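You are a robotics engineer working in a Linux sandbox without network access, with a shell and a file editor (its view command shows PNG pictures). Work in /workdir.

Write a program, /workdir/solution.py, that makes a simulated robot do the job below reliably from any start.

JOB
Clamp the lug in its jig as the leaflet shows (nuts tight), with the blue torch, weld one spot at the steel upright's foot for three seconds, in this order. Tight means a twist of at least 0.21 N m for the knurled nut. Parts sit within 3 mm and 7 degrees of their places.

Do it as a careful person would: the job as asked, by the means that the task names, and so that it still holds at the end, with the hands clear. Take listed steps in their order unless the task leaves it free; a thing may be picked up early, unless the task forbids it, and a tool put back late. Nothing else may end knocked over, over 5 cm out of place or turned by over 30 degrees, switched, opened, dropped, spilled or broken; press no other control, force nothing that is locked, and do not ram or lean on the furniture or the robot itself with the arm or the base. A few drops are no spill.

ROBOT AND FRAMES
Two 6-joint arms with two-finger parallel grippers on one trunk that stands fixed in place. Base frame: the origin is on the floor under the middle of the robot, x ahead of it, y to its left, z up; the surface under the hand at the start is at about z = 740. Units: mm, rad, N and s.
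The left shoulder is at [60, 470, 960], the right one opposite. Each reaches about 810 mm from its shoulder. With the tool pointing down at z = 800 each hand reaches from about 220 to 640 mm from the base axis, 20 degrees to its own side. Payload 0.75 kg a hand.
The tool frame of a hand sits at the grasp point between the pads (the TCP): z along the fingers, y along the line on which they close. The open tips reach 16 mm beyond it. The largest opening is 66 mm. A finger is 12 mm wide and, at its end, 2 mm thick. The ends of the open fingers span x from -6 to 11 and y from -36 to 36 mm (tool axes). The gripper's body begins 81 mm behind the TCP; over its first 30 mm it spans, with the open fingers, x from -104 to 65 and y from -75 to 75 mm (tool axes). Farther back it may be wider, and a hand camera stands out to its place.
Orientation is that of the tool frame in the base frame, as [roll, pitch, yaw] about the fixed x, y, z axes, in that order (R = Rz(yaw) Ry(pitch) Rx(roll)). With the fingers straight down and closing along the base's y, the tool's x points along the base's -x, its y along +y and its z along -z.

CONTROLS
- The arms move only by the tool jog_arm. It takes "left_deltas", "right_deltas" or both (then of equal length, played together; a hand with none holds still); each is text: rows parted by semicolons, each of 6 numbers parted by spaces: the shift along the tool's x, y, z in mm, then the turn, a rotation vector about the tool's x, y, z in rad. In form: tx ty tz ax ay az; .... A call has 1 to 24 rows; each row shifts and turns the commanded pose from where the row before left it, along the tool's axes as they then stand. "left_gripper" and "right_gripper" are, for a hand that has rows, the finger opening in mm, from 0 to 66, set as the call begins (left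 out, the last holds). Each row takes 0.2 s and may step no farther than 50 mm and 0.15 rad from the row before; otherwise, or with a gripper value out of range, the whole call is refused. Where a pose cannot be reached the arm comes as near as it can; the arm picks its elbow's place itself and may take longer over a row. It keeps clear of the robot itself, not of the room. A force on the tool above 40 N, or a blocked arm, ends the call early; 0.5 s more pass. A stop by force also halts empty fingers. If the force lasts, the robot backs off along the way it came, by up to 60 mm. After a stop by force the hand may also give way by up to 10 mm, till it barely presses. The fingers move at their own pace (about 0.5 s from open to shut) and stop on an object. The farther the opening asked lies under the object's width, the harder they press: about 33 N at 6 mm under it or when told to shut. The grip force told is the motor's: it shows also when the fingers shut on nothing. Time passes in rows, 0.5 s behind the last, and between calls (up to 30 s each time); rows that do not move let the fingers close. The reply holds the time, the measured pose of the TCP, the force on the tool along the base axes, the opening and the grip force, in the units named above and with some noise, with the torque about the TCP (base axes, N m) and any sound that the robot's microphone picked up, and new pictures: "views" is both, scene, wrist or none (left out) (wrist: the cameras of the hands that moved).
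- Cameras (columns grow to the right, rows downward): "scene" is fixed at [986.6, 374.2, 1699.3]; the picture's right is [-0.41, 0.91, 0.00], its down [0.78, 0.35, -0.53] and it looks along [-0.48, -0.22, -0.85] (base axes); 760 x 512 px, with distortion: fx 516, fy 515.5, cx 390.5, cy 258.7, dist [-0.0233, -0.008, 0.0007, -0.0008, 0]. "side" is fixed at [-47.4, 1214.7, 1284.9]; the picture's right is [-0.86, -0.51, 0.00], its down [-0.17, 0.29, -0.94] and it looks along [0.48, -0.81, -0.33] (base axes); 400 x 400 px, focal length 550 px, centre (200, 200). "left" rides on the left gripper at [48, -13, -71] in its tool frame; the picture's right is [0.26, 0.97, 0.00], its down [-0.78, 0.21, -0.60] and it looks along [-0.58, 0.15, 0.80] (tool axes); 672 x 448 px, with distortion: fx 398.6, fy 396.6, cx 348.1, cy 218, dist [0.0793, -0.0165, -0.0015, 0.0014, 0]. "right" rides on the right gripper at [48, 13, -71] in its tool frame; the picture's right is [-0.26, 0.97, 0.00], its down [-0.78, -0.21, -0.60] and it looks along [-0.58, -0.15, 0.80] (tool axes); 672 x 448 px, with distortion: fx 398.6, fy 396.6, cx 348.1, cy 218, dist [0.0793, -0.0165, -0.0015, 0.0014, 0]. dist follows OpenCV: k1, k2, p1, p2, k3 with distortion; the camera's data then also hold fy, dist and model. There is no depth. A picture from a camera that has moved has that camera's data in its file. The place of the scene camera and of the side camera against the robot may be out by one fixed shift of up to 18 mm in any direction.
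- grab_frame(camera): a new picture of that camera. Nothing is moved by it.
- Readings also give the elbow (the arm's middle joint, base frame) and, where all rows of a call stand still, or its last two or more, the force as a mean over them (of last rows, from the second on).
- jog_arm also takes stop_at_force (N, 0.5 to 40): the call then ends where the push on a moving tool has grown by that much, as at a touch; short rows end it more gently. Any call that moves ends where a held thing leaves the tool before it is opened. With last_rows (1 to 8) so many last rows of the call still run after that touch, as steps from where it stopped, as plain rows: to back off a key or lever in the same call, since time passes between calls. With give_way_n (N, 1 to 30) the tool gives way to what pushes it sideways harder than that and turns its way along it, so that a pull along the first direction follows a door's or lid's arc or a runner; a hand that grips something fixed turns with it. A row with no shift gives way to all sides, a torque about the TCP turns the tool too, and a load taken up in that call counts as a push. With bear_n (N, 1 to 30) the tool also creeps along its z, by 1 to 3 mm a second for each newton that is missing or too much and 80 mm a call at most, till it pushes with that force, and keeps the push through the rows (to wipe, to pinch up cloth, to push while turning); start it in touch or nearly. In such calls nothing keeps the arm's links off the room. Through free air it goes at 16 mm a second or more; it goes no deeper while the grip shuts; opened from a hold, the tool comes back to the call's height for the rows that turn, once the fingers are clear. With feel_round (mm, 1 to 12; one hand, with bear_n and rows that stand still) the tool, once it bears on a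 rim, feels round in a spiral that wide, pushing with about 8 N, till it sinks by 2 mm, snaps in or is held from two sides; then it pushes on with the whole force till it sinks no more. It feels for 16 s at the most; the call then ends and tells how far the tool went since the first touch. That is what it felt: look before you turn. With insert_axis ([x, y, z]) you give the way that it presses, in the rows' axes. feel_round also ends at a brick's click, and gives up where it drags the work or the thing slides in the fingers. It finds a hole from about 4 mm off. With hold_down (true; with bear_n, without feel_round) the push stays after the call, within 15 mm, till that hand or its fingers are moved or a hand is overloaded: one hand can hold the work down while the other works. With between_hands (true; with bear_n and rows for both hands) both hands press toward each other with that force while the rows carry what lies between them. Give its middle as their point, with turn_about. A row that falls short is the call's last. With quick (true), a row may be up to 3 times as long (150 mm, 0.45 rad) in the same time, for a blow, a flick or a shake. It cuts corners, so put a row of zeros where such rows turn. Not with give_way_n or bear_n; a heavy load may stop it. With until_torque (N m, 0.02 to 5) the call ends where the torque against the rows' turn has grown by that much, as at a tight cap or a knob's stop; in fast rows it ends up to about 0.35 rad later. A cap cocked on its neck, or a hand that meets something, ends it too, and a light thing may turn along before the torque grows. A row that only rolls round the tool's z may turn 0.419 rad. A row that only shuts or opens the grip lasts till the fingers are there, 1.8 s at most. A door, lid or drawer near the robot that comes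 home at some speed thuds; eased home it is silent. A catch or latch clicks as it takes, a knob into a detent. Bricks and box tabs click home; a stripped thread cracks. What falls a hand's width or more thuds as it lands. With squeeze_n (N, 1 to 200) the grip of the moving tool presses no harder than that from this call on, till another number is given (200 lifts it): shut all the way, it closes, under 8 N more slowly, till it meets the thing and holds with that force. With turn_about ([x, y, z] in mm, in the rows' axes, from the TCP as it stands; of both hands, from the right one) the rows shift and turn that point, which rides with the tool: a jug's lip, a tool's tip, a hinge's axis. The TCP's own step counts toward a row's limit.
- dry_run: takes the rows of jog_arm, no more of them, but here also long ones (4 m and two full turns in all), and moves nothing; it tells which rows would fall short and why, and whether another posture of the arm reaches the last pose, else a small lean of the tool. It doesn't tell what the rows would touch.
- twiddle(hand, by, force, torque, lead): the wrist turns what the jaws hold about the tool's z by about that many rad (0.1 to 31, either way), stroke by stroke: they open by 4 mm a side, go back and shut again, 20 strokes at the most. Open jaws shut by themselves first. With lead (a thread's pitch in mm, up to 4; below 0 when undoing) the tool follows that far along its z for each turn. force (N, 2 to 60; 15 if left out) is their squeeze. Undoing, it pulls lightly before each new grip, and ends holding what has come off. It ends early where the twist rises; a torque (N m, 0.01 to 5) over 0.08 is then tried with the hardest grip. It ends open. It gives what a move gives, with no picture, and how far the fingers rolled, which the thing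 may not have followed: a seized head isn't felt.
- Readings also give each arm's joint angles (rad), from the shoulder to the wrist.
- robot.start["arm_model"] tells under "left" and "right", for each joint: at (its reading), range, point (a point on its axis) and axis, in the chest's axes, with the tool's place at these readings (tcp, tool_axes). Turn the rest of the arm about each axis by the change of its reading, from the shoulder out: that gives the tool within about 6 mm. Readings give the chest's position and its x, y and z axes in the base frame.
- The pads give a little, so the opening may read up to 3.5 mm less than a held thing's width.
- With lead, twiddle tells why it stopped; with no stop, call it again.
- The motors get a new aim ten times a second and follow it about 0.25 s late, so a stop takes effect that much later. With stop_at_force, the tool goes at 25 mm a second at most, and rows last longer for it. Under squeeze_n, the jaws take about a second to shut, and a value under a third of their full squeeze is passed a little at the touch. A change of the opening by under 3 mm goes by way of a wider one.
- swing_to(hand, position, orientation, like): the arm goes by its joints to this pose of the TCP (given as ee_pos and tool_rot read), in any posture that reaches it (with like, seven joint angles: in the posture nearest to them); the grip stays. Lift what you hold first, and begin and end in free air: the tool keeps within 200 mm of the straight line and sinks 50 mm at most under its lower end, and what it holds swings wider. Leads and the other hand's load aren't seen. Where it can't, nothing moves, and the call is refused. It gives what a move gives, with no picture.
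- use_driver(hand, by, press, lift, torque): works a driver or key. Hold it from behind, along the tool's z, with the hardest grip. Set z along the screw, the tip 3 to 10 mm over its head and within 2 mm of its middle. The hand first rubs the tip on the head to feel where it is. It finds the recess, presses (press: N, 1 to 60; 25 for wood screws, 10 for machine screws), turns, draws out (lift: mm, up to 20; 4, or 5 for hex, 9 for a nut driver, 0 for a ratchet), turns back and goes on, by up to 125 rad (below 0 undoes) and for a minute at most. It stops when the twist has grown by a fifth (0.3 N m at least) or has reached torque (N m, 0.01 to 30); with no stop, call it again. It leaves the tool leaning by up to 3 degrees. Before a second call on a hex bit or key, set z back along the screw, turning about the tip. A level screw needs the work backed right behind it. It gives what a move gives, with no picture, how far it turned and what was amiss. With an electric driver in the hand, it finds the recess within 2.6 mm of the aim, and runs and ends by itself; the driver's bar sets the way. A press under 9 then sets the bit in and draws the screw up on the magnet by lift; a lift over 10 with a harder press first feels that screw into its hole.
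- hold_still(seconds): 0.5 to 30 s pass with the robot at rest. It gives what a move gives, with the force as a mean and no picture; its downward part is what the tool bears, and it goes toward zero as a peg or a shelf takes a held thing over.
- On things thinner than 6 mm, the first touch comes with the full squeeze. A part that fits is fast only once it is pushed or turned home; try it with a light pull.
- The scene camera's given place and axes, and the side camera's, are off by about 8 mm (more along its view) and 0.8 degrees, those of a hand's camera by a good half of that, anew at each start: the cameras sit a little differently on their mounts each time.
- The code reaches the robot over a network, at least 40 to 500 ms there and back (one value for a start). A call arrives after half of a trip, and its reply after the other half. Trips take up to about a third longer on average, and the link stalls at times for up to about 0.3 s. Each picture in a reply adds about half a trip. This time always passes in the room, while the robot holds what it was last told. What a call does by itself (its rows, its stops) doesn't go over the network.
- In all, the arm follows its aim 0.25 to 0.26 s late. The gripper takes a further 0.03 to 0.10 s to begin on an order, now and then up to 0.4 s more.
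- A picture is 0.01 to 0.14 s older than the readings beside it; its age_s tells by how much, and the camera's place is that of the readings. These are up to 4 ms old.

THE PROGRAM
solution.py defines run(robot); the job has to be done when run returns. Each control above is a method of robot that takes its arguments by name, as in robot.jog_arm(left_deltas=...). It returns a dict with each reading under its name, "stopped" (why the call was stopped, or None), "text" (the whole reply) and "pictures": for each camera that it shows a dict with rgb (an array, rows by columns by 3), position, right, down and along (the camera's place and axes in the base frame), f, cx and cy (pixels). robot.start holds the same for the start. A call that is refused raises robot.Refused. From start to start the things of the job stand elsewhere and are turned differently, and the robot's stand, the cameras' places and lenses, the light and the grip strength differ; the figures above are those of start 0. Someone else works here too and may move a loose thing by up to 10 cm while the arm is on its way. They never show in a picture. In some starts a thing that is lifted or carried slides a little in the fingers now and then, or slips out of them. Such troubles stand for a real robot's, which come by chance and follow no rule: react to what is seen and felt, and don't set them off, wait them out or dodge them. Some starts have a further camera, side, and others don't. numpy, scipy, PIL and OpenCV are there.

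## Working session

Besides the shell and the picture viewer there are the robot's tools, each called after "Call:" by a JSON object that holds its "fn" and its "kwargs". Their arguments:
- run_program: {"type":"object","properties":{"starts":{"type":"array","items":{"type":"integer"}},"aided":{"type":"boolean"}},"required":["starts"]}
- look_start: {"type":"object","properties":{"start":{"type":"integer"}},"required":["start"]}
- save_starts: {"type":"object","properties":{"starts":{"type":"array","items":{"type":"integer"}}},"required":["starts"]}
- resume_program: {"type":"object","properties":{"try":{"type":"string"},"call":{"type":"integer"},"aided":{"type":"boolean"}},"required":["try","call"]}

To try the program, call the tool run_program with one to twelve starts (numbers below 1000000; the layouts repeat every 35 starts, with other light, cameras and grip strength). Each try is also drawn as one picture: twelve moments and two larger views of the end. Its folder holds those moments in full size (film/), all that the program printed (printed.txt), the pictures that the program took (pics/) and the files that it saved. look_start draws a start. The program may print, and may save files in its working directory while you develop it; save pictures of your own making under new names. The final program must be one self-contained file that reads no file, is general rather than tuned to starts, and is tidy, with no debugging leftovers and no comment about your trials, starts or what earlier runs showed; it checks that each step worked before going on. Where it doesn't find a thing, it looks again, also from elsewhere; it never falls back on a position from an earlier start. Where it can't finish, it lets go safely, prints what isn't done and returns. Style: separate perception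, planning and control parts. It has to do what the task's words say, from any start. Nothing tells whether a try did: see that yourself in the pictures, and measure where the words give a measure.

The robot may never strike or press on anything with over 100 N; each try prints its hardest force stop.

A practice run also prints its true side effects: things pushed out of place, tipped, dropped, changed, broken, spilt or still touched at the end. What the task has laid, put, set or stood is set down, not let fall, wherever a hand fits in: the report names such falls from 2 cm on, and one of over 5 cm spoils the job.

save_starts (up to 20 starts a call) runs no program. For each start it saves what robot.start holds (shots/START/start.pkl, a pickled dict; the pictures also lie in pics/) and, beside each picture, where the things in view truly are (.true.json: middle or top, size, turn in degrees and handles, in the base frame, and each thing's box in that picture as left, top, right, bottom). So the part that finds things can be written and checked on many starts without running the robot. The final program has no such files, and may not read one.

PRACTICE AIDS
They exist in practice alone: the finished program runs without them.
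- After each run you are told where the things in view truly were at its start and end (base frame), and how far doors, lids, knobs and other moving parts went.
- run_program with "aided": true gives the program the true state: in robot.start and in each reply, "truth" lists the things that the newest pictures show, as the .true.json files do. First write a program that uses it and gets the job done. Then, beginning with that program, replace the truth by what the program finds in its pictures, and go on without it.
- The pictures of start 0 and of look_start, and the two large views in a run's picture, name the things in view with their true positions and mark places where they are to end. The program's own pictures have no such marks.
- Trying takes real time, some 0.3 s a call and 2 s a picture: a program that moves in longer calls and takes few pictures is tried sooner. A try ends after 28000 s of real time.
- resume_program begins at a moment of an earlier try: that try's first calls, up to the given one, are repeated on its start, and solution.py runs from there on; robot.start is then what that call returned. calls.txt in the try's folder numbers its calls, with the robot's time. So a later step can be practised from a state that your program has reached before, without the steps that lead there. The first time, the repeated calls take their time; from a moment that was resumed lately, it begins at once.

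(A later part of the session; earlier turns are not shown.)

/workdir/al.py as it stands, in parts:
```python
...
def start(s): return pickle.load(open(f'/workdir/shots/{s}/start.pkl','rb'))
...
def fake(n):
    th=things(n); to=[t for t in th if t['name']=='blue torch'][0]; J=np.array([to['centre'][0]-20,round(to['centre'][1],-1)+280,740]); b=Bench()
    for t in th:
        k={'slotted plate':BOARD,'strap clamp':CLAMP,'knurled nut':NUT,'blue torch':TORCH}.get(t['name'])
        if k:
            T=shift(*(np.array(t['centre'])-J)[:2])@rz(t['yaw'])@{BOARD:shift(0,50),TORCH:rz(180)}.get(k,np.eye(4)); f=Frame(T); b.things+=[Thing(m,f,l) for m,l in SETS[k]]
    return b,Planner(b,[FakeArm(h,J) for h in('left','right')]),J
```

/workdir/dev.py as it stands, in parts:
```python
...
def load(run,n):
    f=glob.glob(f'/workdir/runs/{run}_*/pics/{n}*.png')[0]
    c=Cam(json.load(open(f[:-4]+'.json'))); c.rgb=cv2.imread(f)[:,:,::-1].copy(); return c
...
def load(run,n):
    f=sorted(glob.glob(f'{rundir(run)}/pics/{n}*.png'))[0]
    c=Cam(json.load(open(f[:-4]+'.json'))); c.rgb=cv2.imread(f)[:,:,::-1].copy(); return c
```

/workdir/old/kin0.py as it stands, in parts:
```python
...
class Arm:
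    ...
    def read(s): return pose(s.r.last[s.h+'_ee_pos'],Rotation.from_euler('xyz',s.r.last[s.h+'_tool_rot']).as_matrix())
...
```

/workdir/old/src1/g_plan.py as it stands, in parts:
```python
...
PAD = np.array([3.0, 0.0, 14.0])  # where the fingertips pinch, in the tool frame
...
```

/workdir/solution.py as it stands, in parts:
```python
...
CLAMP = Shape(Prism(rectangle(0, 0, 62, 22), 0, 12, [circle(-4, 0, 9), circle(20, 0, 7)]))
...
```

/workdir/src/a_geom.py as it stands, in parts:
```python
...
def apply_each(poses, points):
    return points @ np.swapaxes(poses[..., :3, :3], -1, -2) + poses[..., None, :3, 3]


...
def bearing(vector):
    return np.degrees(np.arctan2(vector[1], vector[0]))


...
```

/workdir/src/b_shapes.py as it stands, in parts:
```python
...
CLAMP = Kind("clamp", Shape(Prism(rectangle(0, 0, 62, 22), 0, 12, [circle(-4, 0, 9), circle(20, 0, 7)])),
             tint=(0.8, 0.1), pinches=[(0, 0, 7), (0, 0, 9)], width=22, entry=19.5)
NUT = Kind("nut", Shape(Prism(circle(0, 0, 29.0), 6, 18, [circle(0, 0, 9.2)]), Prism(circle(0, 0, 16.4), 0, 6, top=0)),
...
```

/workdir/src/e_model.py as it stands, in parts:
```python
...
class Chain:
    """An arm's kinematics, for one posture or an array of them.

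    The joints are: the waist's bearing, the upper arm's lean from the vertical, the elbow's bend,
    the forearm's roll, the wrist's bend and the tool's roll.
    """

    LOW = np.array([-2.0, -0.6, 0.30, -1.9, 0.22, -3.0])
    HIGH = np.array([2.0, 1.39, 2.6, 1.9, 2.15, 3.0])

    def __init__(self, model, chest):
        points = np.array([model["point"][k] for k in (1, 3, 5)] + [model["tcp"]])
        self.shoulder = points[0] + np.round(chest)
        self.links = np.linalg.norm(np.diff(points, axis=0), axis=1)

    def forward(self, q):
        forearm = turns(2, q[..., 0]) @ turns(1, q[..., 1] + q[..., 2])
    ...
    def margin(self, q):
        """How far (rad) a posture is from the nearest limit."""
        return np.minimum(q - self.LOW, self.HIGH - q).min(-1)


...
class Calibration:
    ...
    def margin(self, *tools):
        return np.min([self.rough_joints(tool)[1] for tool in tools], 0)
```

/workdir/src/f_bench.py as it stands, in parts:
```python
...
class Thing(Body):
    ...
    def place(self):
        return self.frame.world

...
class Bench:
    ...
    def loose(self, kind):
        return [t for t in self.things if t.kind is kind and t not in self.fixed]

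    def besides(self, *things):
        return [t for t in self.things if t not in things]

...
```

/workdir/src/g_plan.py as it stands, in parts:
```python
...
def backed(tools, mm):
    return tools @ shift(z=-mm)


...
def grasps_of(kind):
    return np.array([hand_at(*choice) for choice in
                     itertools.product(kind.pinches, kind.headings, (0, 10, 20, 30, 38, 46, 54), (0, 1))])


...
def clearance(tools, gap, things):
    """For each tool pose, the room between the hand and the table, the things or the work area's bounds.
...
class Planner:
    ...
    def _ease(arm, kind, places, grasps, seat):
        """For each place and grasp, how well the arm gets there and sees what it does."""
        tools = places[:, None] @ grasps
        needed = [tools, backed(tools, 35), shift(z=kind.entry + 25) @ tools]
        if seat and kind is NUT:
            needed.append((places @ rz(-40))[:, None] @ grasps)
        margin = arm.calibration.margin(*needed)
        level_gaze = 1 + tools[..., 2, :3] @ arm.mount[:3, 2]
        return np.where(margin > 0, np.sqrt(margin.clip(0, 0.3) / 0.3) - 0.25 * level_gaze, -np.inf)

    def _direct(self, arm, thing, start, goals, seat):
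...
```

```bash
cd /workdir; cat src/h_arm.py src/j_job.py; cat exp/main.py
```

```text
# ======================================================================================
# Control: one arm
# ======================================================================================

class Arm:
    """Moves an arm through true tool poses. It leads each joint by what weight and friction hold it back."""

    def __init__(self, robot, hand):
        self.robot, self.hand = robot, hand
        self.chain = Chain(robot.start["arm_model"][hand], robot.start["chest position"])
        self.calibration = Calibration(self.chain)
        self.held, self.hold = None, None  # the thing in the fingers, and its pose in the tool frame
        self._note(robot.start)
        self.heading, self.trim = np.zeros(6), np.array([0, -0.004, -0.015, 0, -0.002, 0])
        self.command, self.wanted = self.q + self.trim, self.q.copy()
        self.mount = true_mount(robot.start["pictures"][hand], hand, self.gap)[0]

    @property
    def tool(self):
        return self.calibration.tool(self.q)

    def _note(self, reply):
        position, angles, self.gap, self.force, self.moment = (
            np.array(reply[f"{self.hand}_{name}"]) for name in ("ee_pos", "tool_rot", "finger_gap", "force", "moment"))
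        self.q = self.chain.joints(pose(position, Rotation.from_euler("xyz", angles).as_matrix()))
        self.time, self.heard = reply["time"], reply.get("heard", "")
        if self.held:
            self.held.rest_at(self.tool @ self.hold)

    def view(self):
        picture = self.robot.grab_frame(camera=self.hand)["pictures"][self.hand]
        self.q = self.chain.joints(camera_pose(picture) @ inv(told_mount(self.hand)))
        view = View(picture, Frame(self.tool), self.mount)
        mask_hand(view, self.tool, self.gap, FINGER_HULLS)
        return view

    def _jog(self, commands, opening=None, **options):
        """Send postures as rows; tells why the arm stopped short of the last, if it did."""
        path = [self.command]
        for command in commands:
            distance, angle = apart(*self.chain.forward(np.array([path[-1], command])))
            path += list(np.linspace(path[-1], command, 2 + int(max(distance / 44, angle / 7.5)))[1:])
        poses = self.chain.forward(np.array(path))
        rows = [" ".join(f"{v:.6f}" for v in to_step(inv(a) @ b)) for a, b in itertools.pairwise(poses)]
        if opening is not None:
            options[f"{self.hand}_gripper"] = float(np.clip(opening, 0, OPEN))
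        for first in range(0, len(rows), 24):
            reply = self.robot.jog_arm(**{f"{self.hand}_deltas": ";".join(rows[first:first + 24])}, **options)
            self._note(reply)
            if self.heard: note("HEARD", self.heard)  #DBG
            if reply["stopped"] or "short" in reply["text"]:
                note("STOP", self.hand, reply["stopped"], [l for l in reply["text"].split("\n") if "short" in l])  #DBG
                self.command, self.wanted, self.heading = self.q.copy(), self.q.copy(), np.zeros(6)
                return reply["stopped"] or "fell short"
        self.command = path[-1]
        return None

    def _lag(self, q):
        rising = -0.03 * np.clip(q[1], 0.2, 0.72)
        forward, back = [0.0052, 0.004, 0.005, 0.001, 0.001, 0.004], [-0.0052, rising, -0.005, -0.001, -0.001, -0.004]
        return np.select([self.heading > 0, self.heading < 0], [forward, back], 0.0) + self.trim

    def follow(self, postures, free=True, **options):
        """Pass through postures. A move through free air also teaches how far the joints trail."""
        commands, turned_at, furthest = [], self.q.copy(), self.q.copy()
        for q in postures:
            back = (np.abs(q - furthest) > 0.0012) & (np.sign(q - furthest) != self.heading)
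            turned_at[back], self.heading[back] = furthest[back], np.sign(q - furthest)[back]
            furthest = np.where((q - furthest) * self.heading > 0, q, furthest)
            commands.append(q + self._lag(q))
        self.wanted = postures[-1]
        stopped = self._jog(commands, **options)
        if free:
            if stopped or apart(*self.chain.forward(np.array([self.q, self.wanted])))[0] > 22:
                raise Trouble(f"the {self.hand} arm was held up")
            moved = (self.q - turned_at) * self.heading > 0.002
            behind = (self.wanted - self.q) * self.heading > 0
            self.trim += (moved | behind) * (self.wanted - self.q) * 0.6
        return stopped

    def swing(self, *stops, **options):
        """Go through postures by the joints."""
        postures = []
        for start, end in itertools.pairwise([self.wanted, *stops]):
            steps = np.array([apart(a, b) for a, b in itertools.pairwise(self.chain.forward(np.linspace(start, end, 9)))])
            count = 1 + int(max(*steps.sum(0) / [36, 6.5], *np.abs(end - start) / 0.2))
            postures += list(np.linspace(start, end, count + 1)[1:])
        last_but_one = postures[-2] if len(postures) > 1 else self.wanted
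        self.follow(postures[:-1] + [0.7 * postures[-1] + 0.3 * last_but_one, postures[-1]], **options)

    def travel(self, posture, **options):
        self.swing(*route(self, self.wanted, posture), **options)

    def glide(self, *tools, pace=12.0, **options):
        """Go along straight lines through tool poses, `pace` mm a row."""
        postures, last = [], self.tool
        for tool in tools:
            if self.calibration.margin(tool) < -0.12:
                raise Trouble(f"a pose is out of the {self.hand} arm's reach")
            distance, angle = apart(last, tool)
            count = 1 + int(max(distance / pace, angle / 5))
            postures += [self.calibration.joints(nudged(last, mismatch(last, tool) * k / count))
                         for k in range(1, count + 1)]
            last = tool
        return self.follow(postures, **options)

    def settle(self, tool, within=0.6, tries=3):
        for _ in range(tries):
            if apart(self.tool, tool)[0] < within:
                break
            self.glide(tool, pace=1)

    def grip(self, opening, rows=2, **options):
        self._jog([self.command] * rows, opening, **options)


# ======================================================================================
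# Control: the job
# ======================================================================================

HARD = 200  # a squeeze that leaves the grip its whole strength
TIGHT = 0.3  # N m, with a margin over the 0.21 that the nuts need
WELD_SECONDS = 3.0


class Lost(Trouble):
    """A thing isn't where it was thought to be."""

    def __init__(self, thing):
        super().__init__(f"the {thing.kind.name} is not where it was expected")
        self.thing = thing


class Job:
    def __init__(self, robot):
        self.arms = [Arm(robot, "left"), Arm(robot, "right")]
        self.bench = Bench()
        self.planner = Planner(self.bench, self.arms)
        self.last_seen = {}

    def other(self, arm):
        return self.arms[arm is self.arms[0]]

    def rest(self, arm):
        if np.abs(arm.wanted - rest_posture(arm))[:5].max() > 0.05:
            arm.travel(rest_posture(arm))

    def views(self, *arms):
        views = {arm: arm.view() for arm in arms}
        for arm, view in views.items():
            other = self.other(arm)
            if apart(arm.tool, other.tool)[0] < 350:
                mask_hand(view, other.tool, other.gap, HAND_HULLS)
        return views

    # ---- Looking around

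    def find_jig(self):
        """Put the world's origin under the jig."""
        for point, arm in itertools.product([(20, -20, 0), (20, -160, 0), (20, 120, 0), (120, 0, 0)], self.arms[::-1]):
            posture = self.planner.overlook(arm, np.array(point), 370)
            if posture is not None:
                self.rest(self.other(arm))
                arm.travel(posture, opening=OPEN)
                tool = self.bench.find_jig(arm.view())
                if tool is not None:
                    offset = (arm.tool - tool)[:3, 3] * [1, 1, 0]
                    for each in self.arms:
                        each.calibration.origin += offset
                    return
        raise Trouble("the jig was not found")

    def calibrate(self, arm):
        self.rest(self.other(arm))
        for _ in range(10):
            arm.travel(self.planner.lesson(arm), opening=OPEN)
            self.bench.watch(self.views(arm), [self.bench.jig])
            if len(arm.calibration.sightings) == 5:
                note("terms", np.degrees(arm.calibration.terms[:8]), arm.calibration.terms[8:], arm.mount[:3, 3])  #DBG
                return
        raise Trouble(f"the {arm.hand} camera does not make out the jig")

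    def search(self, wanted, points):
        """Look down on points, one after the other, till as many things of each kind are known as wanted."""
        def missing(kind):
            return sum(thing.kind is kind for thing in self.bench.things) < wanted[kind]
        for distance, (x, y) in itertools.product((330, 260), points):
            arm = self.arms[bool(y < 0)]
            posture = self.planner.overlook(arm, np.array([x, y, 0]), distance)
            if posture is not None:
                self.rest(self.other(arm))
                arm.travel(posture, opening=OPEN)
                view = arm.view()
                for kind in wanted:
                    while missing(kind) and self.bench.spot(view, kind):
                        pass
                if not any(map(missing, wanted)):
                    return
        raise Trouble("not found: " + ", ".join(kind.name for kind in wanted if missing(kind)))

    def survey(self):
        self.find_jig()
        for arm, side, wanted in ((self.arms[1], -1, {TORCH: 1, NUT: 2}), (self.arms[0], 1, {BOARD: 1, CLAMP: 2})):
            self.calibrate(arm)
            self.search(wanted, sweep_from((0, 200 * side)))

    def find_again(self, thing):
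        """Forget a thing, with what stood with it, and look for it around its last place."""
        kind = self.bench.set_of(thing)[0].kind
        if kind not in SETS:
            raise Trouble(f"the {thing.kind.name} is lost")
        count = sum(other.kind is kind for other in self.bench.things)
        self.bench.things = self.bench.besides(*self.bench.set_of(thing))
        self.search({kind: count}, [thing.place[:2, 3]] + sweep_from(thing.place[:2, 3]))

    # ---- Taking and setting down

    def take(self, move):
        arm, thing, kind = move.arm, move.thing, move.thing.kind
        self.rest(self.other(arm))
        arm.travel(within_reach(arm, shift(z=30) @ backed(thing.place @ move.grasp, 70)), opening=OPEN)
        if not self.bench.locate(arm.view(), thing, 12):
            raise Lost(thing)
        arm.glide(backed(thing.place @ move.grasp, 35))
        if not self.bench.locate(arm.view(), thing, 4):
            raise Lost(thing)
        tool = thing.place @ move.grasp
        arm.glide(backed(tool, 22), pace=4, opening=opening_for(kind))
        arm.glide(backed(tool, 3), pace=3)
        arm.settle(tool, 0.8)
        hold = inv(arm.tool) @ thing.place
        arm.grip(0, squeeze_n=HARD)
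        note("gripped", arm.gap, deg(mismatch(tool, arm.tool)))  #DBG
        if not -4 < arm.gap - kind.width < 2:
            self.let_go(arm, kind)
            raise Trouble(f"the fingers missed the {kind.name}")
        arm.held, arm.hold = thing, shift(y=-apply(hold @ move.grasp, PAD)[1]) @ hold
        arm.glide(shift(z=kind.entry + 16) @ tool, pace=3, free=False)
        self.check_hold(arm)

    @staticmethod
    def check_hold(arm):
        if arm.gap < arm.held.kind.width - 4:
            thing, arm.held = arm.held, None
            raise Lost(thing)

    @staticmethod
    def let_go(arm, kind):
        arm.grip(opening_for(kind))
        arm.held = None
        arm.glide(backed(arm.tool, 35), pace=5, free=False)
        arm.grip(OPEN, rows=1)

    def sight(self, arms, anchors, learn=True):
        """Look at what the first arm holds. Gives the tool's pose on it, as that arm has to be told it here."""
        arm, thing = arms[0], arms[0].held
        self.check_hold(arm)
        fit = self.bench.watch(self.views(*arms), anchors, learn=learn)
        if not shown(fit, thing):
            raise Trouble(f"the {thing.kind.name} does not show in the fingers")
        seen = pose(thing.place[:3, 3], (arm.tool @ arm.hold)[:3, :3])
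        return inv(seen) @ arm.tool

    def bring(self, move, above):
        """Carry what the arm holds to above its goal, and get the other arm to look on. Gives the arms that look."""
        arm, helper, kind = move.arm, self.other(move.arm), move.thing.kind
        tool = move.goal @ inv(arm.hold)
        arm.travel(within_reach(arm, shift(z=above + 45) @ tool))
        self.check_hold(arm)
        arm.glide(shift(z=above) @ tool, pace=8)
        if move.final:
            posture = self.planner.viewpoint(helper, arm, [tool, arm.tool, backed(tool, 35)], OPEN,
                                             Thing(kind, Frame(shift(z=kind.entry) @ move.goal)), tool[:3, 1])
            if posture is not None:
                helper.travel(posture, opening=OPEN)
                return [arm, helper]
        return [arm]

    def lower(self, arms, anchors, goal, entry):
        """Steer the held thing by sight down onto its goal, which starts to guide it at the height `entry`."""
        arm, thing = arms[0], arms[0].held
        depth = 5.0 if entry and thing.kind is NUT else 0.0
        lowest, stalls, waits = np.inf, 0, 0
        for _ in range(30):
            grasp = self.sight(arms, anchors, learn=lowest > entry + 4)
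            x, y, z = (inv(goal) @ thing.place)[:3, 3]
            note("      LOWER", six(inv(goal) @ thing.place), stalls, waits)  #DBG
            if z < depth + 0.9:
                return
            if z > entry + 6:
                arm.glide(shift(z=entry + 2.5 + 0.2 * (z - entry - 6)) @ goal @ grasp, pace=3)
            elif z > entry + 1 and np.hypot(x, y) > (0.6 if entry else 3) and waits < 3:
                waits += 1
                arm.glide(shift(z=entry + 1.8) @ goal @ grasp, pace=0.5)
            elif z < lowest - 0.5 or z > entry + 1 and stalls < 1:
                stalls += z >= lowest - 0.5
                arm.glide(shift(z=max(z - 6.5, depth - 2)) @ goal @ grasp, pace=0.7, free=False)
            else:
                stalls += 1
                if z < depth + 2.5 and stalls > 1:
                    return
                if stalls % 4 == 0:
                    arm.glide(shift(z=entry + 8) @ goal @ grasp, pace=2, free=False)
                    z, waits = np.inf, 0
                else:
                    wiggle = [shift(*point, z - 3) @ goal @ rz(twist) @ grasp
                              for point, twist in zip(circle(0, 0, 1 + 0.7 * (stalls % 4), 6), [1.2, -1.2] * 3)]
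                    arm.glide(*wiggle, shift(z=z - 3) @ goal @ grasp, pace=0.6, free=False)
            lowest = z
        raise Trouble(f"the {thing.kind.name} does not go down onto its seat")

    def set_down(self, move):
        """Put the held thing on its goal and let go. Tells whether it rests there."""
        arm, thing, kind = move.arm, move.thing, move.thing.kind
        entry = kind.entry * move.final
        arms = self.bring(move, entry + 25)
        try:
            self.lower(arms, self.bench.fixed, move.goal, entry)
            place = thing.place
            if kind is NUT and move.final:
                self.start_thread(arm, pose(place[:3, 3]))
            self.let_go(arm, kind)
            thing.rest_at(pose(np.r_[place[:2, 3], place[2, 3] if kind is NUT else move.goal[2, 3]], move.goal[:3, :3]))
            if not move.final:
                if not self.bench.locate(arm.view(), thing, 5):
                    raise Lost(thing)
                return False
            if not shown(self.bench.watch(self.views(*arms), self.bench.fixed, thing), thing):
                raise Lost(thing)
        finally:
            self.rest(self.other(arm))
        miss = to_step(inv(move.goal) @ thing.place)
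        seated = np.all(np.abs(miss) < spread([2, 2, 7.5 if kind is NUT else 1.5], 4))
        note("SET", kind.name, seated, deg(miss))  #DBG
        thing.rest_at(move.goal @ shift(*miss[:2].clip(-0.3, 0.3), miss[2] * (kind is NUT)) if seated else thing.place)
        return seated

    def install(self, kind, seat):
        """Seat a part of this kind, in several attempts if need be."""
        for attempt in range(6):
            try:
                move = self.planner.next_move(self.bench.loose(kind), seat, 0.4 + 0.2 * attempt)
                note("MOVE", kind.name, move.arm.hand, "final" if move.final else six(move.goal), round(move.score, 2), describe(move.goal @ move.grasp))  #DBG
                self.take(move)
                if self.set_down(move):
                    if kind is NUT:
                        checkpoint("on_stud", self)  #DBG
                        self.screw_down(move.thing, seat)
                    self.bench.fixed.append(move.thing)
                    return
            except Lost as lost:
                note("LOST", lost)  #DBG
                self.find_again(lost.thing)
        raise Trouble(f"the {kind.name} could not be seated")

    # ---- The nuts

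    def start_thread(self, arm, axis):
        """Turn a nut that has just been put on its stud as far as the hand gets."""
        tools = np.array([axis @ shift(z=-1.5) @ rz(-degrees) @ inv(axis) @ arm.tool for degrees in range(0, 121, 6)])
        good = (arm.calibration.margin(tools) > 0) & (clearance(tools, opening_for(NUT), self.bench.besides(arm.held)) > 1)
        count = np.argmin(np.r_[True, good[1:], False])
        arm.follow([arm.calibration.joints(tool) for tool in tools[:count]], free=False)
        note("started", 6 * count, arm.gap, arm.force, arm.moment)  #DBG

    def nut_height(self, arm, nut):
        x, y, _ = nut.place[:3, 3]
        if not shown(self.bench.watch(self.views(arm), self.bench.fixed, nut), nut):
            raise Lost(nut)
        nut.rest_at(shift(x, y, nut.place[2, 3]))
        return nut.place[2, 3]

    @staticmethod
    def stroke(arm, nut, grasps, **options):
        postures = [arm.calibration.joints(nut.place @ grasp) for grasp in grasps]
        stopped = arm.follow(postures[:1] * 2 + postures, **options)
        note("stroke", options.get("opening"), len(grasps), arm.gap, "F", arm.force, "M", arm.moment, "err", deg(mismatch(nut.place @ grasps[-1], arm.tool)))  #DBG
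        return stopped

    def screw_down(self, nut, seat):
        nut.rest_at(shift(*seat[:2, 3], nut.place[2, 3]))
        arm, grasps = self.planner.strokes(nut)
        note("STROKES", arm.hand, len(grasps), describe(grasps[0]), describe(grasps[-1]))  #DBG
        self.rest(self.other(arm))
        arm.travel(within_reach(arm, shift(z=45) @ nut.place @ grasps[0]), opening=opening_for(NUT))
        arm.glide(shift(z=22) @ nut.place @ grasps[0], pace=6)
        self.nut_height(arm, nut)
        arm.glide(nut.place @ grasps[0], pace=3)
        for _ in range(450 // len(grasps)):
            arm.settle(nut.place @ grasps[0], 1.5)
            left = self.nut_height(arm, nut) - seat[2, 3]
            stopped = self.stroke(arm, nut, grasps, free=False, opening=0, squeeze_n=15 if left > 4 else HARD, until_torque=TIGHT)
            reached = np.argmin([apart(arm.tool, nut.place @ grasp)[1] for grasp in grasps])
            self.stroke(arm, nut, grasps[reached::-1], opening=opening_for(NUT))
            if stopped and left < 1:
                break
        checkpoint("snug", self)  #DBG
        middle = grasps[len(grasps) // 2 - 2:len(grasps) // 2 + 3]
        self.stroke(arm, nut, grasps[:len(grasps) // 2 + 3])
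        for _ in range(5):
            self.stroke(arm, nut, middle[::-1], opening=opening_for(NUT))
            self.stroke(arm, nut, middle, free=False, opening=0, squeeze_n=HARD)
        self.let_go(arm, NUT)
        self.nut_height(arm, nut)

    # ---- The weld

    def weld(self):
        torch, = self.bench.loose(TORCH)
        stand, = self.bench.loose(STAND)
        move, squeeze = self.planner.weld(torch)
        arm, other = move.arm, self.other(move.arm)
        note("WELD", round(move.score, 2), six(move.goal), (move.goal @ NOZZLE)[:3, 2])  #DBG
        self.take(move)
        arms = self.bring(move, 25)
        for height in (4, 0):
            arm.glide(shift(z=height) @ move.goal @ self.sight(arms, self.bench.fixed), pace=2)
        self.sight(arms, self.bench.fixed)
        note("nozzle", apply(torch.place, NOZZLE[:3, 3]) - CORNER)  #DBG
        self.rest(other)
        other.travel(within_reach(other, backed(torch.place @ squeeze, 110)), opening=OPEN)
        for distance in (45, 0):
            self.sight([arm, other], self.bench.fixed)
            other.glide(backed(torch.place @ squeeze, distance), pace=6)
        other.settle(torch.place @ squeeze, 1)
        self.sight([arm, other], self.bench.fixed)
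        other.grip(0, rows=3, squeeze_n=HARD)
        note(other.time, other.gap, versus(torch))  #DBG
        other.view()
        other.grip(0, rows=9)
        note(other.time, other.gap, versus(torch))  #DBG
        other.grip(OPEN)
        note(other.time, other.gap)  #DBG
        other.glide(backed(other.tool, 70))
        other.view()
        other.swing(within_reach(other, backed(other.tool, 40)))
        self.rest(other)
        arm.glide(shift(0, -20, 40) @ arm.tool)
        back = Move(0, arm, torch, move.grasp, stand.place @ CRADLE, False)
        self.lower(self.bring(back, 45), [stand], back.goal, 0)
        self.let_go(arm, TORCH)
        self.rest(arm)


def run(robot):
    global JIG_AT
    r=Rec(robot,N0)
    try:
        if STATE: job=restore(STATE); JIG_AT=job.jig_at
        else:
            job=Job(r); to=[t for t in r.start.get('truth',[]) if t['name']=='blue torch']
            JIG_AT=job.jig_at=np.array([round((to[0]['centre'][0]-465)/50)*50+445,round(to[0]['centre'][1],-1)+280,740]) if to else None
            job.survey(); checkpoint('survey',job)
        for kind,seat in LEAFLET[len(job.bench.fixed)-1:STOP]:
            job.install(kind,seat); checkpoint(kind.name,job)
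        if STOP>8: job.weld()
    except Exception: traceback.print_exc(file=sys.stdout)
    finally: r.save(); print('\n'*1500+' '*600)
```

```bash
cd /workdir; cat dbg/rec.py; cat al.py; cat tmp/plan.py; cat tile.py
```

```text
import sys, pickle, time, base64, zlib, traceback
np.set_printoptions(precision=2, suppress=True, linewidth=170)
class Rec:
    def __init__(s, robot, n0=0):
        s.r = robot; s.log = []; s.start = robot.start; s.Refused = robot.Refused; s.n = n0; s.wait = 0; s.pics = 0; s.t0 = time.time(); s.add('start', {}, robot.start)
        global REC; REC = s
    def add(s, n, k, r):
        r = dict(r); r['pictures'] = {c: {a: b for a, b in p.items() if a != 'rgb'} for c, p in r.get('pictures', {}).items()}
        s.pics += len(r['pictures'])
        s.log.append(dict(name=n, args=k, reply=r, n=s.n))
    def __getattr__(s, n):
        def f(**k):
            t = time.time(); r = getattr(s.r, n)(**k); s.wait += time.time() - t; s.n += 1; s.add(n, k, r); s.last = r
            return r
        return f
    def save(s):
        pickle.dump(s.log, open('log.pkl', 'wb'))
        print(f'calls {s.n} pics {s.pics} wait {s.wait:.0f} total {time.time()-s.t0:.0f}')
class _P(pickle.Pickler):
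    def persistent_id(s, o):
        if isinstance(o, Rec): return 'REC'
        if isinstance(o, (Shape, type)):
            for k, v in globals().items():
                if v is o and (isinstance(o, Shape) or o.__module__ == Shape.__module__): return k
class _U(pickle.Unpickler):
    def persistent_load(s, k): return globals().get(k)
def checkpoint(name, state):
    _P(open(f'state_{REC.n:04d}_{name}.pkl', 'wb')).dump(state); print(f'== checkpoint {name} call {REC.n} t={time.time()-REC.t0:.0f}')
def restore(blob):
    import io
    return _U(io.BytesIO(zlib.decompress(base64.b64decode(blob)))).load()
def six(T):
    s = to_step(T); return np.r_[s[:3], np.degrees(s[3:])]
def deg(s): return np.r_[s[:3], np.degrees(s[3:])]
def show(fit, label):
    for i, view in enumerate(fit.views):
        im = (255 * (view.rgb[:, :, ::-1] / 255.) ** 0.75).astype(np.uint8).copy()
        for t in fit.traces:
            if t.view is not view or not len(t.local): continue
            for p, f in zip(view.project(apply(t.body.frame.world, t.local)), t.match(1.0)[1]):
                x, y = int(round(p[0])), int(round(p[1]))
                if 0 <= x < im.shape[1] and 0 <= y < im.shape[0]: im[y, x] = (0, 255, 0) if f > 0.5 else (255, 0, 255)
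        cv2.imwrite(f'v{REC.n:04d}{"abc"[i]}_{label}.png', im)
def truth(name):
    for e in REC.log[::-1]:
        out = [(t['centre'], t.get('yaw'), t.get('tilt')) for t in e['reply'].get('truth', []) if name in t['name']]
        if out: return out
REC = None; JIG_AT = None
def note(*a):
    print(REC.n if REC else '', *[str(x).replace('  ', ' ').replace('  ', ' ') if isinstance(x, np.ndarray) else x for x in a])
def describe(T):
    return 'head %.0f lean %.0f camz %.1f' % (bearing(T[:3, 2]) if T[2, 2] > -.999 else bearing(-T[:3, 0]), np.degrees(np.arccos(np.clip(-T[2, 2], -1, 1))), T[2, 0])
def versus(thing):
    if not REC: return ''
    tr = [t for e in REC.log[-2:] for t in e['reply'].get('truth', []) if t['name'].endswith(thing.kind.name)]
    if not tr or JIG_AT is None: return ''
    t = min(tr, key=lambda t: np.linalg.norm(np.array(t['centre']) - JIG_AT - thing.place[:3, 3]))
    return 'TRUE %s %s %s' % (np.array(t['centre']) - JIG_AT, t.get('yaw'), t.get('tilt'))
from dev import *
from viz import *
from tile import tile
import time
for _f in sorted(glob.glob('/workdir/src/[a-z]_*.py'))+['/workdir/dbg/rec.py']: exec(compile(open(_f).read(),_f,'exec'))
def pic(p):
    p=dict(p); p['rgb']=cv2.imread(p['file'])[:,:,::-1]; return p
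def start(s): return pickle.load(open(f'/workdir/shots/{s}/start.pkl','rb'))
def things(s):
    out={}
    for f in sorted(glob.glob(f'/workdir/shots/{s}/pics/*.true.json')):
        for t in json.load(open(f))['things']: out[t['name'],tuple(t['centre'])]=t
    return list(out.values())
_s=start(0); CAL={h:Calibration(Chain(_s['arm_model'][h],_s['chest position'])) for h in('left','right')}
def state(run,n): 
    return _U(open(glob.glob(rundir(run)+f'/state_{n:04d}_*')[0],'rb')).load()
exec('def adjust'+open('/workdir/ba.py').read().split('def adjust')[1])

class FakeArm:
    def __init__(s,h,origin):
        s.hand=h; s.chain=CAL[h].chain; s.calibration=Calibration(s.chain); s.calibration.origin=np.array(origin,float); s.mount=told_mount(h); s.wanted=np.zeros(6); s.q=s.wanted=rest_posture(s); s.held=None; s.gap=66
def fake(n):
    th=things(n); to=[t for t in th if t['name']=='blue torch'][0]; J=np.array([to['centre'][0]-20,round(to['centre'][1],-1)+280,740]); b=Bench()
    for t in th:
        k={'slotted plate':BOARD,'strap clamp':CLAMP,'knurled nut':NUT,'blue torch':TORCH}.get(t['name'])
        if k:
            T=shift(*(np.array(t['centre'])-J)[:2])@rz(t['yaw'])@{BOARD:shift(0,50),TORCH:rz(180)}.get(k,np.eye(4)); f=Frame(T); b.things+=[Thing(m,f,l) for m,l in SETS[k]]
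    return b,Planner(b,[FakeArm(h,J) for h in('left','right')]),J
from al import *
import os
for n in eval(os.environ.get('N','range(35)')):
    b,P,J=fake(n); t0=time.time(); out=[]
    for kind,seat in LEAFLET:
        try:
            for att in range(3):
                m=P.next_move(b.loose(kind),seat,.4+.2*att); T=m.goal@m.grasp; h=''
                if m.final:
                    m.arm.held=m.thing; h='' if P.viewpoint(P.arms[m.arm is P.arms[0]],m.arm,[T,shift(z=kind.entry+25)@T,backed(T,35)],66,Thing(kind,Frame(shift(z=kind.entry)@m.goal)),T[:3,1]) is not None else '?'; m.arm.held=None
                out.append('%s%s%.0f%s:%.2f%s%s'%(kind.name[0],m.arm.hand[0].upper(),np.degrees(np.arccos(np.clip(-T[2,2],-1,1))),'f' if T[2,0]>0 else '',m.score,h,' ' if m.final else '>')); m.thing.rest_at(m.goal)
                if m.final: b.fixed.append(m.thing); break
            if kind is NUT: a,g=P.strokes(m.thing); out.append('(%s%.0f/%d) '%(a.hand[0].upper(),np.degrees(np.arccos(np.clip(-g[0][2,2],-1,1))),6*len(g)-6))
        except Trouble as e: out.append('FAIL-'+kind.name+' ')
        except IndexError: out.append('none ')
    try: m,s=P.weld(b.loose(TORCH)[0]); out.append('w%.2f'%m.score)
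    except Trouble: out.append('FAIL-weld')
    print(n,J[:2],''.join(out),'%.0fs'%(time.time()-t0),flush=True)
import cv2,sys,numpy as np,glob
def tile(files,out,cols=3,scale=1.0,gamma=1.0):
    ims=[]
    for f in files:
        im=cv2.imread(f) if isinstance(f,str) else f.copy()
        if gamma!=1: im=(255*(im/255.)**gamma).astype(np.uint8)
        if ims or scale!=1:
            sz=(ims[0].shape[1],ims[0].shape[0]) if ims else (int(im.shape[1]*scale),int(im.shape[0]*scale))
            im=cv2.resize(im,sz,interpolation=cv2.INTER_AREA if sz[0]<im.shape[1] else cv2.INTER_CUBIC)
        if isinstance(f,str): cv2.putText(im,f.split('/')[-1][:-4],(5,im.shape[0]-8),0,0.6,(0,255,255),1)
        ims.append(im)
    while len(ims)%cols: ims.append(np.zeros_like(ims[0]))
    cv2.imwrite(out,np.vstack([np.hstack(ims[i:i+cols]) for i in range(0,len(ims),cols)]))
if __name__=='__main__':
    d=sorted(glob.glob('runs/'+sys.argv[1].replace(':','_start')+('' if ':' in sys.argv[1] else '_*')))[0]; cols=int(sys.argv[2]); sc=float(sys.argv[3])
    fs=[]
    for n in sys.argv[4:]:
        g=sorted(glob.glob(f'{d}/pics/{n}*.png')) or sorted(glob.glob(f'{d}/{n}*.png')+glob.glob(f'{d}/{n}*.jpg'))
        fs.append(g[0])
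    tile(fs,'tmp/a.png',cols,sc,1.0 if sys.argv[4][0]=="v" else 0.75)
```

View /workdir/start0/pics/000_scene.png

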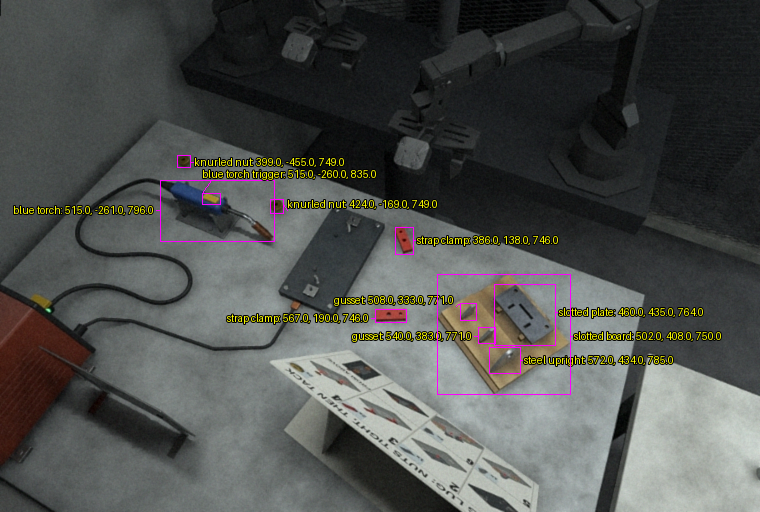

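```bash
cd /workdir; python3 - <<'E'
import re
p='src/b_shapes.py'; s=open(p).read()
s=s.replace("pinches=[(0, 0, 7), (0, 0, 9)], width=22","pinches=[(0, 0, 7), (0, 0, 9), (-12, 0, 9), (-23, 0, 9)], width=22")
open(p,'w').write(s)
p='src/e_model.py'; s=open(p).read()
s=s.replace("[2.0, 1.39, 2.6,","[2.0, 1.405, 2.6,")
open(p,'w').write(s)
p='src/g_plan.py'; s=open(p).read()
s=s.replace("""        return np.where(margin > 0, np.sqrt(margin.clip(0, 0.3) / 0.3) - 0.25 * level_gaze, -np.inf)
""","""        off_centre = np.abs(apply_each(grasps, PAD[None])[:, 0, 0])
        return np.where(margin > 0, np.sqrt(margin.clip(0, 0.3) / 0.3) - 0.25 * level_gaze - off_centre / 150, -np.inf)
""")
open(p,'w').write(s)
E
(N='range(0,35,2)' python3 - < tmp/plan.py > tmp/p0.txt 2>&1 &  N='range(1,35,2)' python3 - < tmp/plan.py > tmp/p1.txt 2>&1; wait); sort -n tmp/p0.txt tmp/p1.txt; python3 - <<'E'
import pickle
s=pickle.load(open('/workdir/shots/0/start.pkl','rb'))
print(s['arm_model']['left'])
E
```

```text
0 [495.  20.] pL30f:0.82 cL38f:0.50 cL20f:0.99 nR38f:0.58 (L38/78) nR30f:1.00 (L0/150) uL30f:0.97 gL20f:0.62 gL20:0.66 w1.05 13s
1 [495. -30.] pL46f:0.35 cL30f:0.59>cR38f:0.59 FAIL-clamp nR38f:0.93 (R38/84) nR30f:1.00 (R0/150) uL38f:0.62 gL38:0.35 gL20f:0.96>gL46f:0.96 w1.01 10s
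2 [445. -80.] pL10f:0.89>pR10f:0.89 cL20f:0.99>cR30f:0.99 cL38f:0.61 nR30f:1.00 (R10/144) nR38f:1.00 (R0/150) uL20f:0.95>uR38f:1.00 gL20f:0.71>gL46f:0.71 gL30f:0.97>gL46f:0.97 w0.97 11s
3 [495. -30.] pL46f:0.35 cL30f:0.59>cR38f:0.59 cL20f:0.78 nR38f:0.93 (R38/84) nR30f:1.00 (R0/150) uL10:0.92>uR38f:1.00 gL20f:0.64>gL46f:0.64 gL20f:0.96>gL46f:0.96 w1.01 9s
4 [495. -30.] pL46f:0.35 FAIL-clamp FAIL-clamp nR38f:0.93 (R38/84) nR30f:1.00 (R0/150) uL20f:0.98>uR38f:1.00 gL0f:0.64>gL46f:0.64 gL20f:0.96>gL46f:0.96 w1.01 10s
5 [495. -30.] pL38f:0.23 cL38f:0.47>cR30f:0.47 cL30f:0.86 nR38f:0.93 (R38/84) nR30f:1.00 (R0/150) uL54f:0.71 gL46:0.43 gL30:0.72 w1.01 8s
6 [495.  20.] pL30f:0.82 cL38f:0.50 cL38f:1.00 nR38f:0.58 (L38/78) nR30f:1.00 (L0/150) uL20:0.54 gL10:0.88>gL46f:0.88 gL20f:0.99>gL30f:1.00 w1.05 14s
7 [495. -30.] pL46f:0.35 cR38f:0.59 cL38f:0.41>cL38f:0.89 nR38f:0.93 (R38/84) nR30f:1.00 (R0/150) uL0:0.95>uR38f:1.00 gL0f:0.64>gL46f:0.64 gL0f:0.91>gL46f:0.96 w1.01 13s
8 [445. -80.] pL10f:0.79>pR30f:0.79 cL10:0.92>cR30f:1.00 cL30f:0.57 nR30f:1.00 (R10/144) nR38f:1.00 (R0/150) uL20f:0.99>uR38f:1.00 gL20f:0.71>gL46f:0.71 gL30f:0.97>gL46f:0.97 w0.97 12s
9 [545.  20.] pL38f:0.54 cL10f:-0.26>cL54:-0.26 cL38f:1.00 nL38f:0.29 (L46/42) nR30f:1.00 (L20/144) uL46f:0.87 gL20f:0.38>gL46f:0.38 gL20f:0.62 w1.04 13s
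10 [495. -30.] pL46f:0.35 cL0:0.47>cR30f:0.47 cL38f:0.43>cL38f:0.89 nR38f:0.93 (R38/84) nR30f:1.00 (R0/150) uL38f:0.62 gL10f:0.64>gL46f:0.64 gL10:0.86>gL46f:0.96 w1.01 10s
11 [495. -30.] pL10f:0.19>pL38f:0.19 cL20:0.59>cR38f:0.59 cL38f:0.89 nR38f:0.93 (R38/84) nR30f:1.00 (R0/150) uL54f:0.71 gL20f:0.64>gL46f:0.64 gL20:0.89>gL46f:0.96 w1.01 9s
12 [545.  20.] pL38f:0.54 cL20f:-0.26>cL54:-0.26 cL38f:1.00 nR20f:0.39>nL46f:0.39 (L46/42) nR30f:1.00 (L20/144) uL20f:0.87>uL46f:0.87 gL20f:0.38>gL46f:0.38 gL20f:0.88>gL46f:0.88 w1.04 19s
13 [445. -80.] pL10f:0.53>pR30:0.53 cR30f:1.00 cL38f:0.62>cR30f:0.99 nR30f:1.00 (R10/144) nR38f:1.00 (R0/150) uL38f:1.00>uR38f:1.00 gL10f:0.71>gL46f:0.71 gL10:0.92>gL46f:0.97 w0.97 10s
14 [545.  20.] pL38f:0.54 cL10f:-0.26>cL54:-0.26 cL20f:0.79 nL46f:0.34 (L46/42) nR30f:1.00 (L20/144) uL20f:0.87>uL46f:0.87 gL10f:0.38>gL46f:0.38 gL20f:0.62 w1.04 14s
15 [445. -30.] pL20f:0.53 cL20f:0.82>cR30f:0.82 cL10:0.79 nR30f:1.00 (R30/114) nR38f:1.00 (L0/144) uL46f:0.89 gL20f:0.96>gL46f:0.96 gL10f:0.80>gL38f:1.00 w1.05 14s
16 [445. -80.] pL10f:0.81>pR10f:0.81 cR30f:0.83 FAIL-clamp nR30f:1.00 (R10/144) nR38f:1.00 (R0/150) uL10f:0.68>uR38f:1.00 gL20f:0.71>gL46f:0.71 gL20f:0.97>gL46f:0.97 w0.97 9s
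17 [445.  20.] pL20f:0.97 cL38f:0.79 cL30f:1.00 nR38f:0.93 (L30/108) nR30f:1.00 (L0/144) uL20f:0.99 gL38f:1.00>gL38f:1.00 gL20f:0.99>gL30f:1.00 w1.05 7s
18 [495. -30.] pL46f:0.35 cR38f:0.56 cL38f:0.89 nR38f:0.93 (R38/84) nR20f:0.99 (R0/150) uL38f:0.60 gL20:0.64>gL46f:0.64 gL20:0.65>gL46f:0.96 w1.01 9s
19 [545. -80.] FAIL-plate cR38:0.36 cL30f:0.95>cR30f:0.95 nR38f:0.87 (R38/72) nR20f:0.99 (R0/150) uL20f:0.99>uR38f:1.00 FAIL-gusset FAIL-gusset w0.29 10s
20 [445.  20.] pL20f:0.96 cL38f:0.79 cL30f:1.00 nR38f:0.93 (L30/108) nR30f:1.00 (L0/144) uL20f:0.99 gL38f:1.00>gL38f:1.00 gL10f:0.97>gL38f:1.00 w1.05 6s
21 [445.  20.] pL20f:0.97 cL30f:0.74 FAIL-clamp nR38f:0.93 (L30/108) nR20f:0.99 (L0/144) uL20f:0.99 gL20f:0.99 gL20f:0.99 w1.05 5s
22 [445.  20.] pL20f:0.97 cL30:0.55 cL38f:1.00 nR38f:0.93 (L30/108) nR30f:1.00 (L0/144) uL20f:0.99 gL20f:0.99>gL30f:1.00 gL20f:0.99>gL20f:0.99 w1.05 9s
23 [445.  20.] pL30f:0.81 cL30f:0.74 cL10f:0.57 nR38f:0.93 (L30/108) nR30f:1.00 (L0/144) uL38f:1.00 gL30f:1.00 gL10f:0.97 w1.05 7s
24 [445. -30.] pL30f:0.67 cL20f:0.82>cR30f:0.82 cL30f:0.27>cL30f:1.00 nR30f:1.00 (R30/114) nR38f:1.00 (L0/144) uL46f:0.92 gL0f:0.94>gL46f:0.96 gL0:0.93>gL30f:1.00 w1.05 15s
25 [445.  20.] pL20f:0.97 cL38f:0.79 cL30f:1.00 nR38f:0.93 (L30/108) nR30f:1.00 (L0/144) uL20f:0.99 gL10f:0.97>gL30f:1.00 gL0f:0.95>gL38f:1.00 w1.05 8s
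26 [495. -30.] pL46f:0.35 cL30f:0.59>cR38f:0.59 cL38f:0.89>cL38f:0.89 nR38f:0.93 (R38/84) nR10f:0.89 (R0/150) uL20f:0.99>uR38f:1.00 gL20f:0.64>gL46f:0.64 gL20f:0.96>gL46f:0.96 w1.01 11s
27 [495. -30.] pL46f:0.35 cL20f:0.59>cR38f:0.59 cL20f:0.78 nR38f:0.93 (R38/84) nR30f:1.00 (R0/150) uL38f:0.62 gL38f:0.56 gL20f:0.68 w1.01 8s
28 [495.  20.] pL20:0.52 cL30f:0.12 cL20f:0.99 nL38f:0.66 (L38/78) nR30f:1.00 (L0/150) uL38f:1.00 gL30f:0.88>gL46f:0.88 gL20f:0.99>gL30f:1.00 w1.05 11s
29 [545.  20.] pL38f:0.54 FAIL-clamp cL30f:1.00 nR20f:0.39>nL46f:0.39 (L46/42) nR30f:1.00 (L20/144) uL0:0.87>uL46f:0.87 gL0f:0.38>gL46f:0.38 gL20f:0.88>gL46f:0.88 w1.04 17s
30 [495. -30.] pL46f:0.35 cL30f:0.59>cR38f:0.59 cL38f:0.89 nR38f:0.93 (R38/84) nR30f:1.00 (R0/150) uL20f:0.99>uR38f:1.00 gL20f:0.64>gL46f:0.64 gL30f:0.96>gL46f:0.96 w1.01 7s
31 [445. -80.] pL10f:0.89>pR10f:0.89 cL30f:1.00>cR30f:1.00 cL38f:0.79>cR30f:0.99 nR30f:1.00 (R10/144) nR38f:1.00 (R0/150) uL0:0.95>uR38f:1.00 gL10:0.71>gL46f:0.71 gL20f:0.97>gL46f:0.97 w0.97 12s
32 [545.  20.] pL38f:0.54 cL10f:-0.26>cL54:-0.26 FAIL-clamp nR38f:0.39>nL46f:0.39 (L46/42) nR30f:1.00 (L20/144) uL10:0.87>uL46f:0.87 gL10:0.38>gL46f:0.38 gL10:0.88>gL46f:0.88 w1.04 10s
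33 [495.  20.] pL30f:0.82 cL46:0.33 FAIL-clamp nR38f:0.58 (L38/78) nR30f:1.00 (L0/150) uL20f:0.77 gL30f:0.82 gL20f:0.99 w1.05 14s
34 [445.  20.] pL20f:0.97 cL30f:0.74 cL30f:1.00 nR38f:0.93 (L30/108) nR30f:1.00 (L0/144) uL30f:1.00 gL20f:0.99 gL20f:0.99 w1.05 4s
{'at': [0.73443, 0.24155, 0.00017, 1.45159, -0.00052, 1.47027, 0.73182], 'range': [[-3.05433, 3.05433], [-1.81514, 1.22173], [0.0, 0.0], [0.03491, 3.10669], [-3.05433, 3.05433], [-1.8326, 2.19911], [-3.05433, 3.05433]], 'point': [[60.0, 470.0, -48.0], [60.0, 470.0, 0.0], [60.0, 470.0, 0.0], [156.2, 383.2, 277.1], [303.5, 250.1, 252.6], [377.2, 183.6, 240.4], [375.5, 185.2, 135.7]], 'axis': [[0.0, 0.0, -1.0], [0.6702, 0.7422, 0.0], [0.0, 0.0, 0.0], [0.6702, 0.7422, 0.0], [-0.7366, 0.6652, 0.1221], [0.6703, 0.7421, 0.0005], [0.0158, -0.015, 0.9998]], 'slides': [False, False, False, False, False, False, False], 'tcp': [374.1, 186.6, 40.7], 'tool_axes': [[-0.9999, 0.0019, 0.0151], [0.0021, 0.9999, 0.015], [-0.015, 0.015, -0.9998]]}
```

```bash
cd /workdir; cat > tmp/x.py <<'E'
from al import *
for n in range(35):
    b,P,J=fake(n)
    for c in b.loose(CLAMP):
        out=[]
        for a in P.arms:
            sh=a.chain.shoulder-J; d=c.place[:2,3]-sh[:2]
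            g=grasps_of(CLAMP); e=P._ease(a,CLAMP,c.place[None],g,False)[0]
            t=c.place@g; cl=np.minimum(clearance(t,36,b.besides(c)),clearance(backed(t,25),36,b.besides(c)))
            out.append('%s r=%.0f rel=%4.0f ease %.2f clear %.2f'%(a.hand[0],np.linalg.norm(d),(bearing(c.place[:3,0])-bearing(d)+90)%180-90,e.max(),np.where(cl>0.3,e,-np.inf).max()))
        if min('inf' in o.split('clear')[1] or float(o.split('clear')[1])<0.5 for o in out): print(n,c.place[:2,3],'%.0f'%bearing(c.place[:3,0]),out)
E
python3 - < tmp/x.py
```

```text
1 [101. 155.] -117 ['l r=637 rel= -84 ease -inf clear -inf', 'r r=801 rel=  15 ease -inf clear -inf']
4 [ 70. 169.] -129 ['l r=604 rel=  84 ease -inf clear -inf', 'r r=791 rel=   1 ease -inf clear -inf']
4 [156. 101.] -133 ['l r=713 rel=  81 ease -inf clear -inf', 'r r=801 rel=   5 ease -inf clear -inf']
7 [147.  81.] -53 ['l r=717 rel= -17 ease 0.51 clear 0.41', 'r r=781 rel=  85 ease -inf clear -inf']
10 [161. 185.] 14 ['l r=674 rel=  42 ease 0.46 clear 0.43', 'r r=864 rel= -32 ease -inf clear -inf']
16 [150. 118.] -170 ['l r=688 rel=  49 ease -inf clear -inf', 'r r=738 rel= -34 ease -inf clear -inf']
21 [206. 109.] -80 ['l r=682 rel= -50 ease -inf clear -inf', 'r r=841 rel=  55 ease -inf clear -inf']
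24 [173. 150.] -82 ['l r=659 rel= -50 ease 0.39 clear 0.29', 'r r=812 rel=  51 ease -inf clear -inf']
32 [140. 100.] 25 ['l r=716 rel=  54 ease -inf clear -inf', 'r r=859 rel= -18 ease -inf clear -inf']
33 [116. 181.] 57 ['l r=613 rel=  83 ease -inf clear -inf', 'r r=868 rel=   6 ease -inf clear -inf']
```

```bash
cd /workdir; cat > tmp/x.py <<'E'
from al import *
for n in range(35):
    for cam in ('right','left','scene'):
        f=f'shots/{n}/pics/000_{cam}.true.json'
        th=json.load(open(f))['things']
        for t in th:
            if t['name']=='blue torch':
                l,tp,r,b=map(int,t['box']); rgb=cv2.imread(f.replace('.true.json','.png'))[:,:,::-1]
                logs=np.log(cv2.GaussianBlur(rgb.astype(np.float32),(0,0),1.2)+8); ti=logs[...,:2]-logs[...,1:]; plain=np.abs(ti-.05).max(-1)<.15; ti-=np.median(ti[plain],0)
                x=ti[max(tp,0):b,max(l,0):r].reshape(-1,2); x=x[x.sum(1)<-0.5]
                if len(x)>30 and (cam!='scene' or n<8): print(n,cam,len(x),np.percentile(x,[20,50,80],axis=0).T.ravel())
E
python3 - < tmp/x.py
```

```text
0 right 1040 [-0.38 -0.3  -0.25 -0.5  -0.45 -0.4 ]Traceback (most recent call last):
  File "<stdin>", line 8, in <module>
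KeyError: 'box'
```

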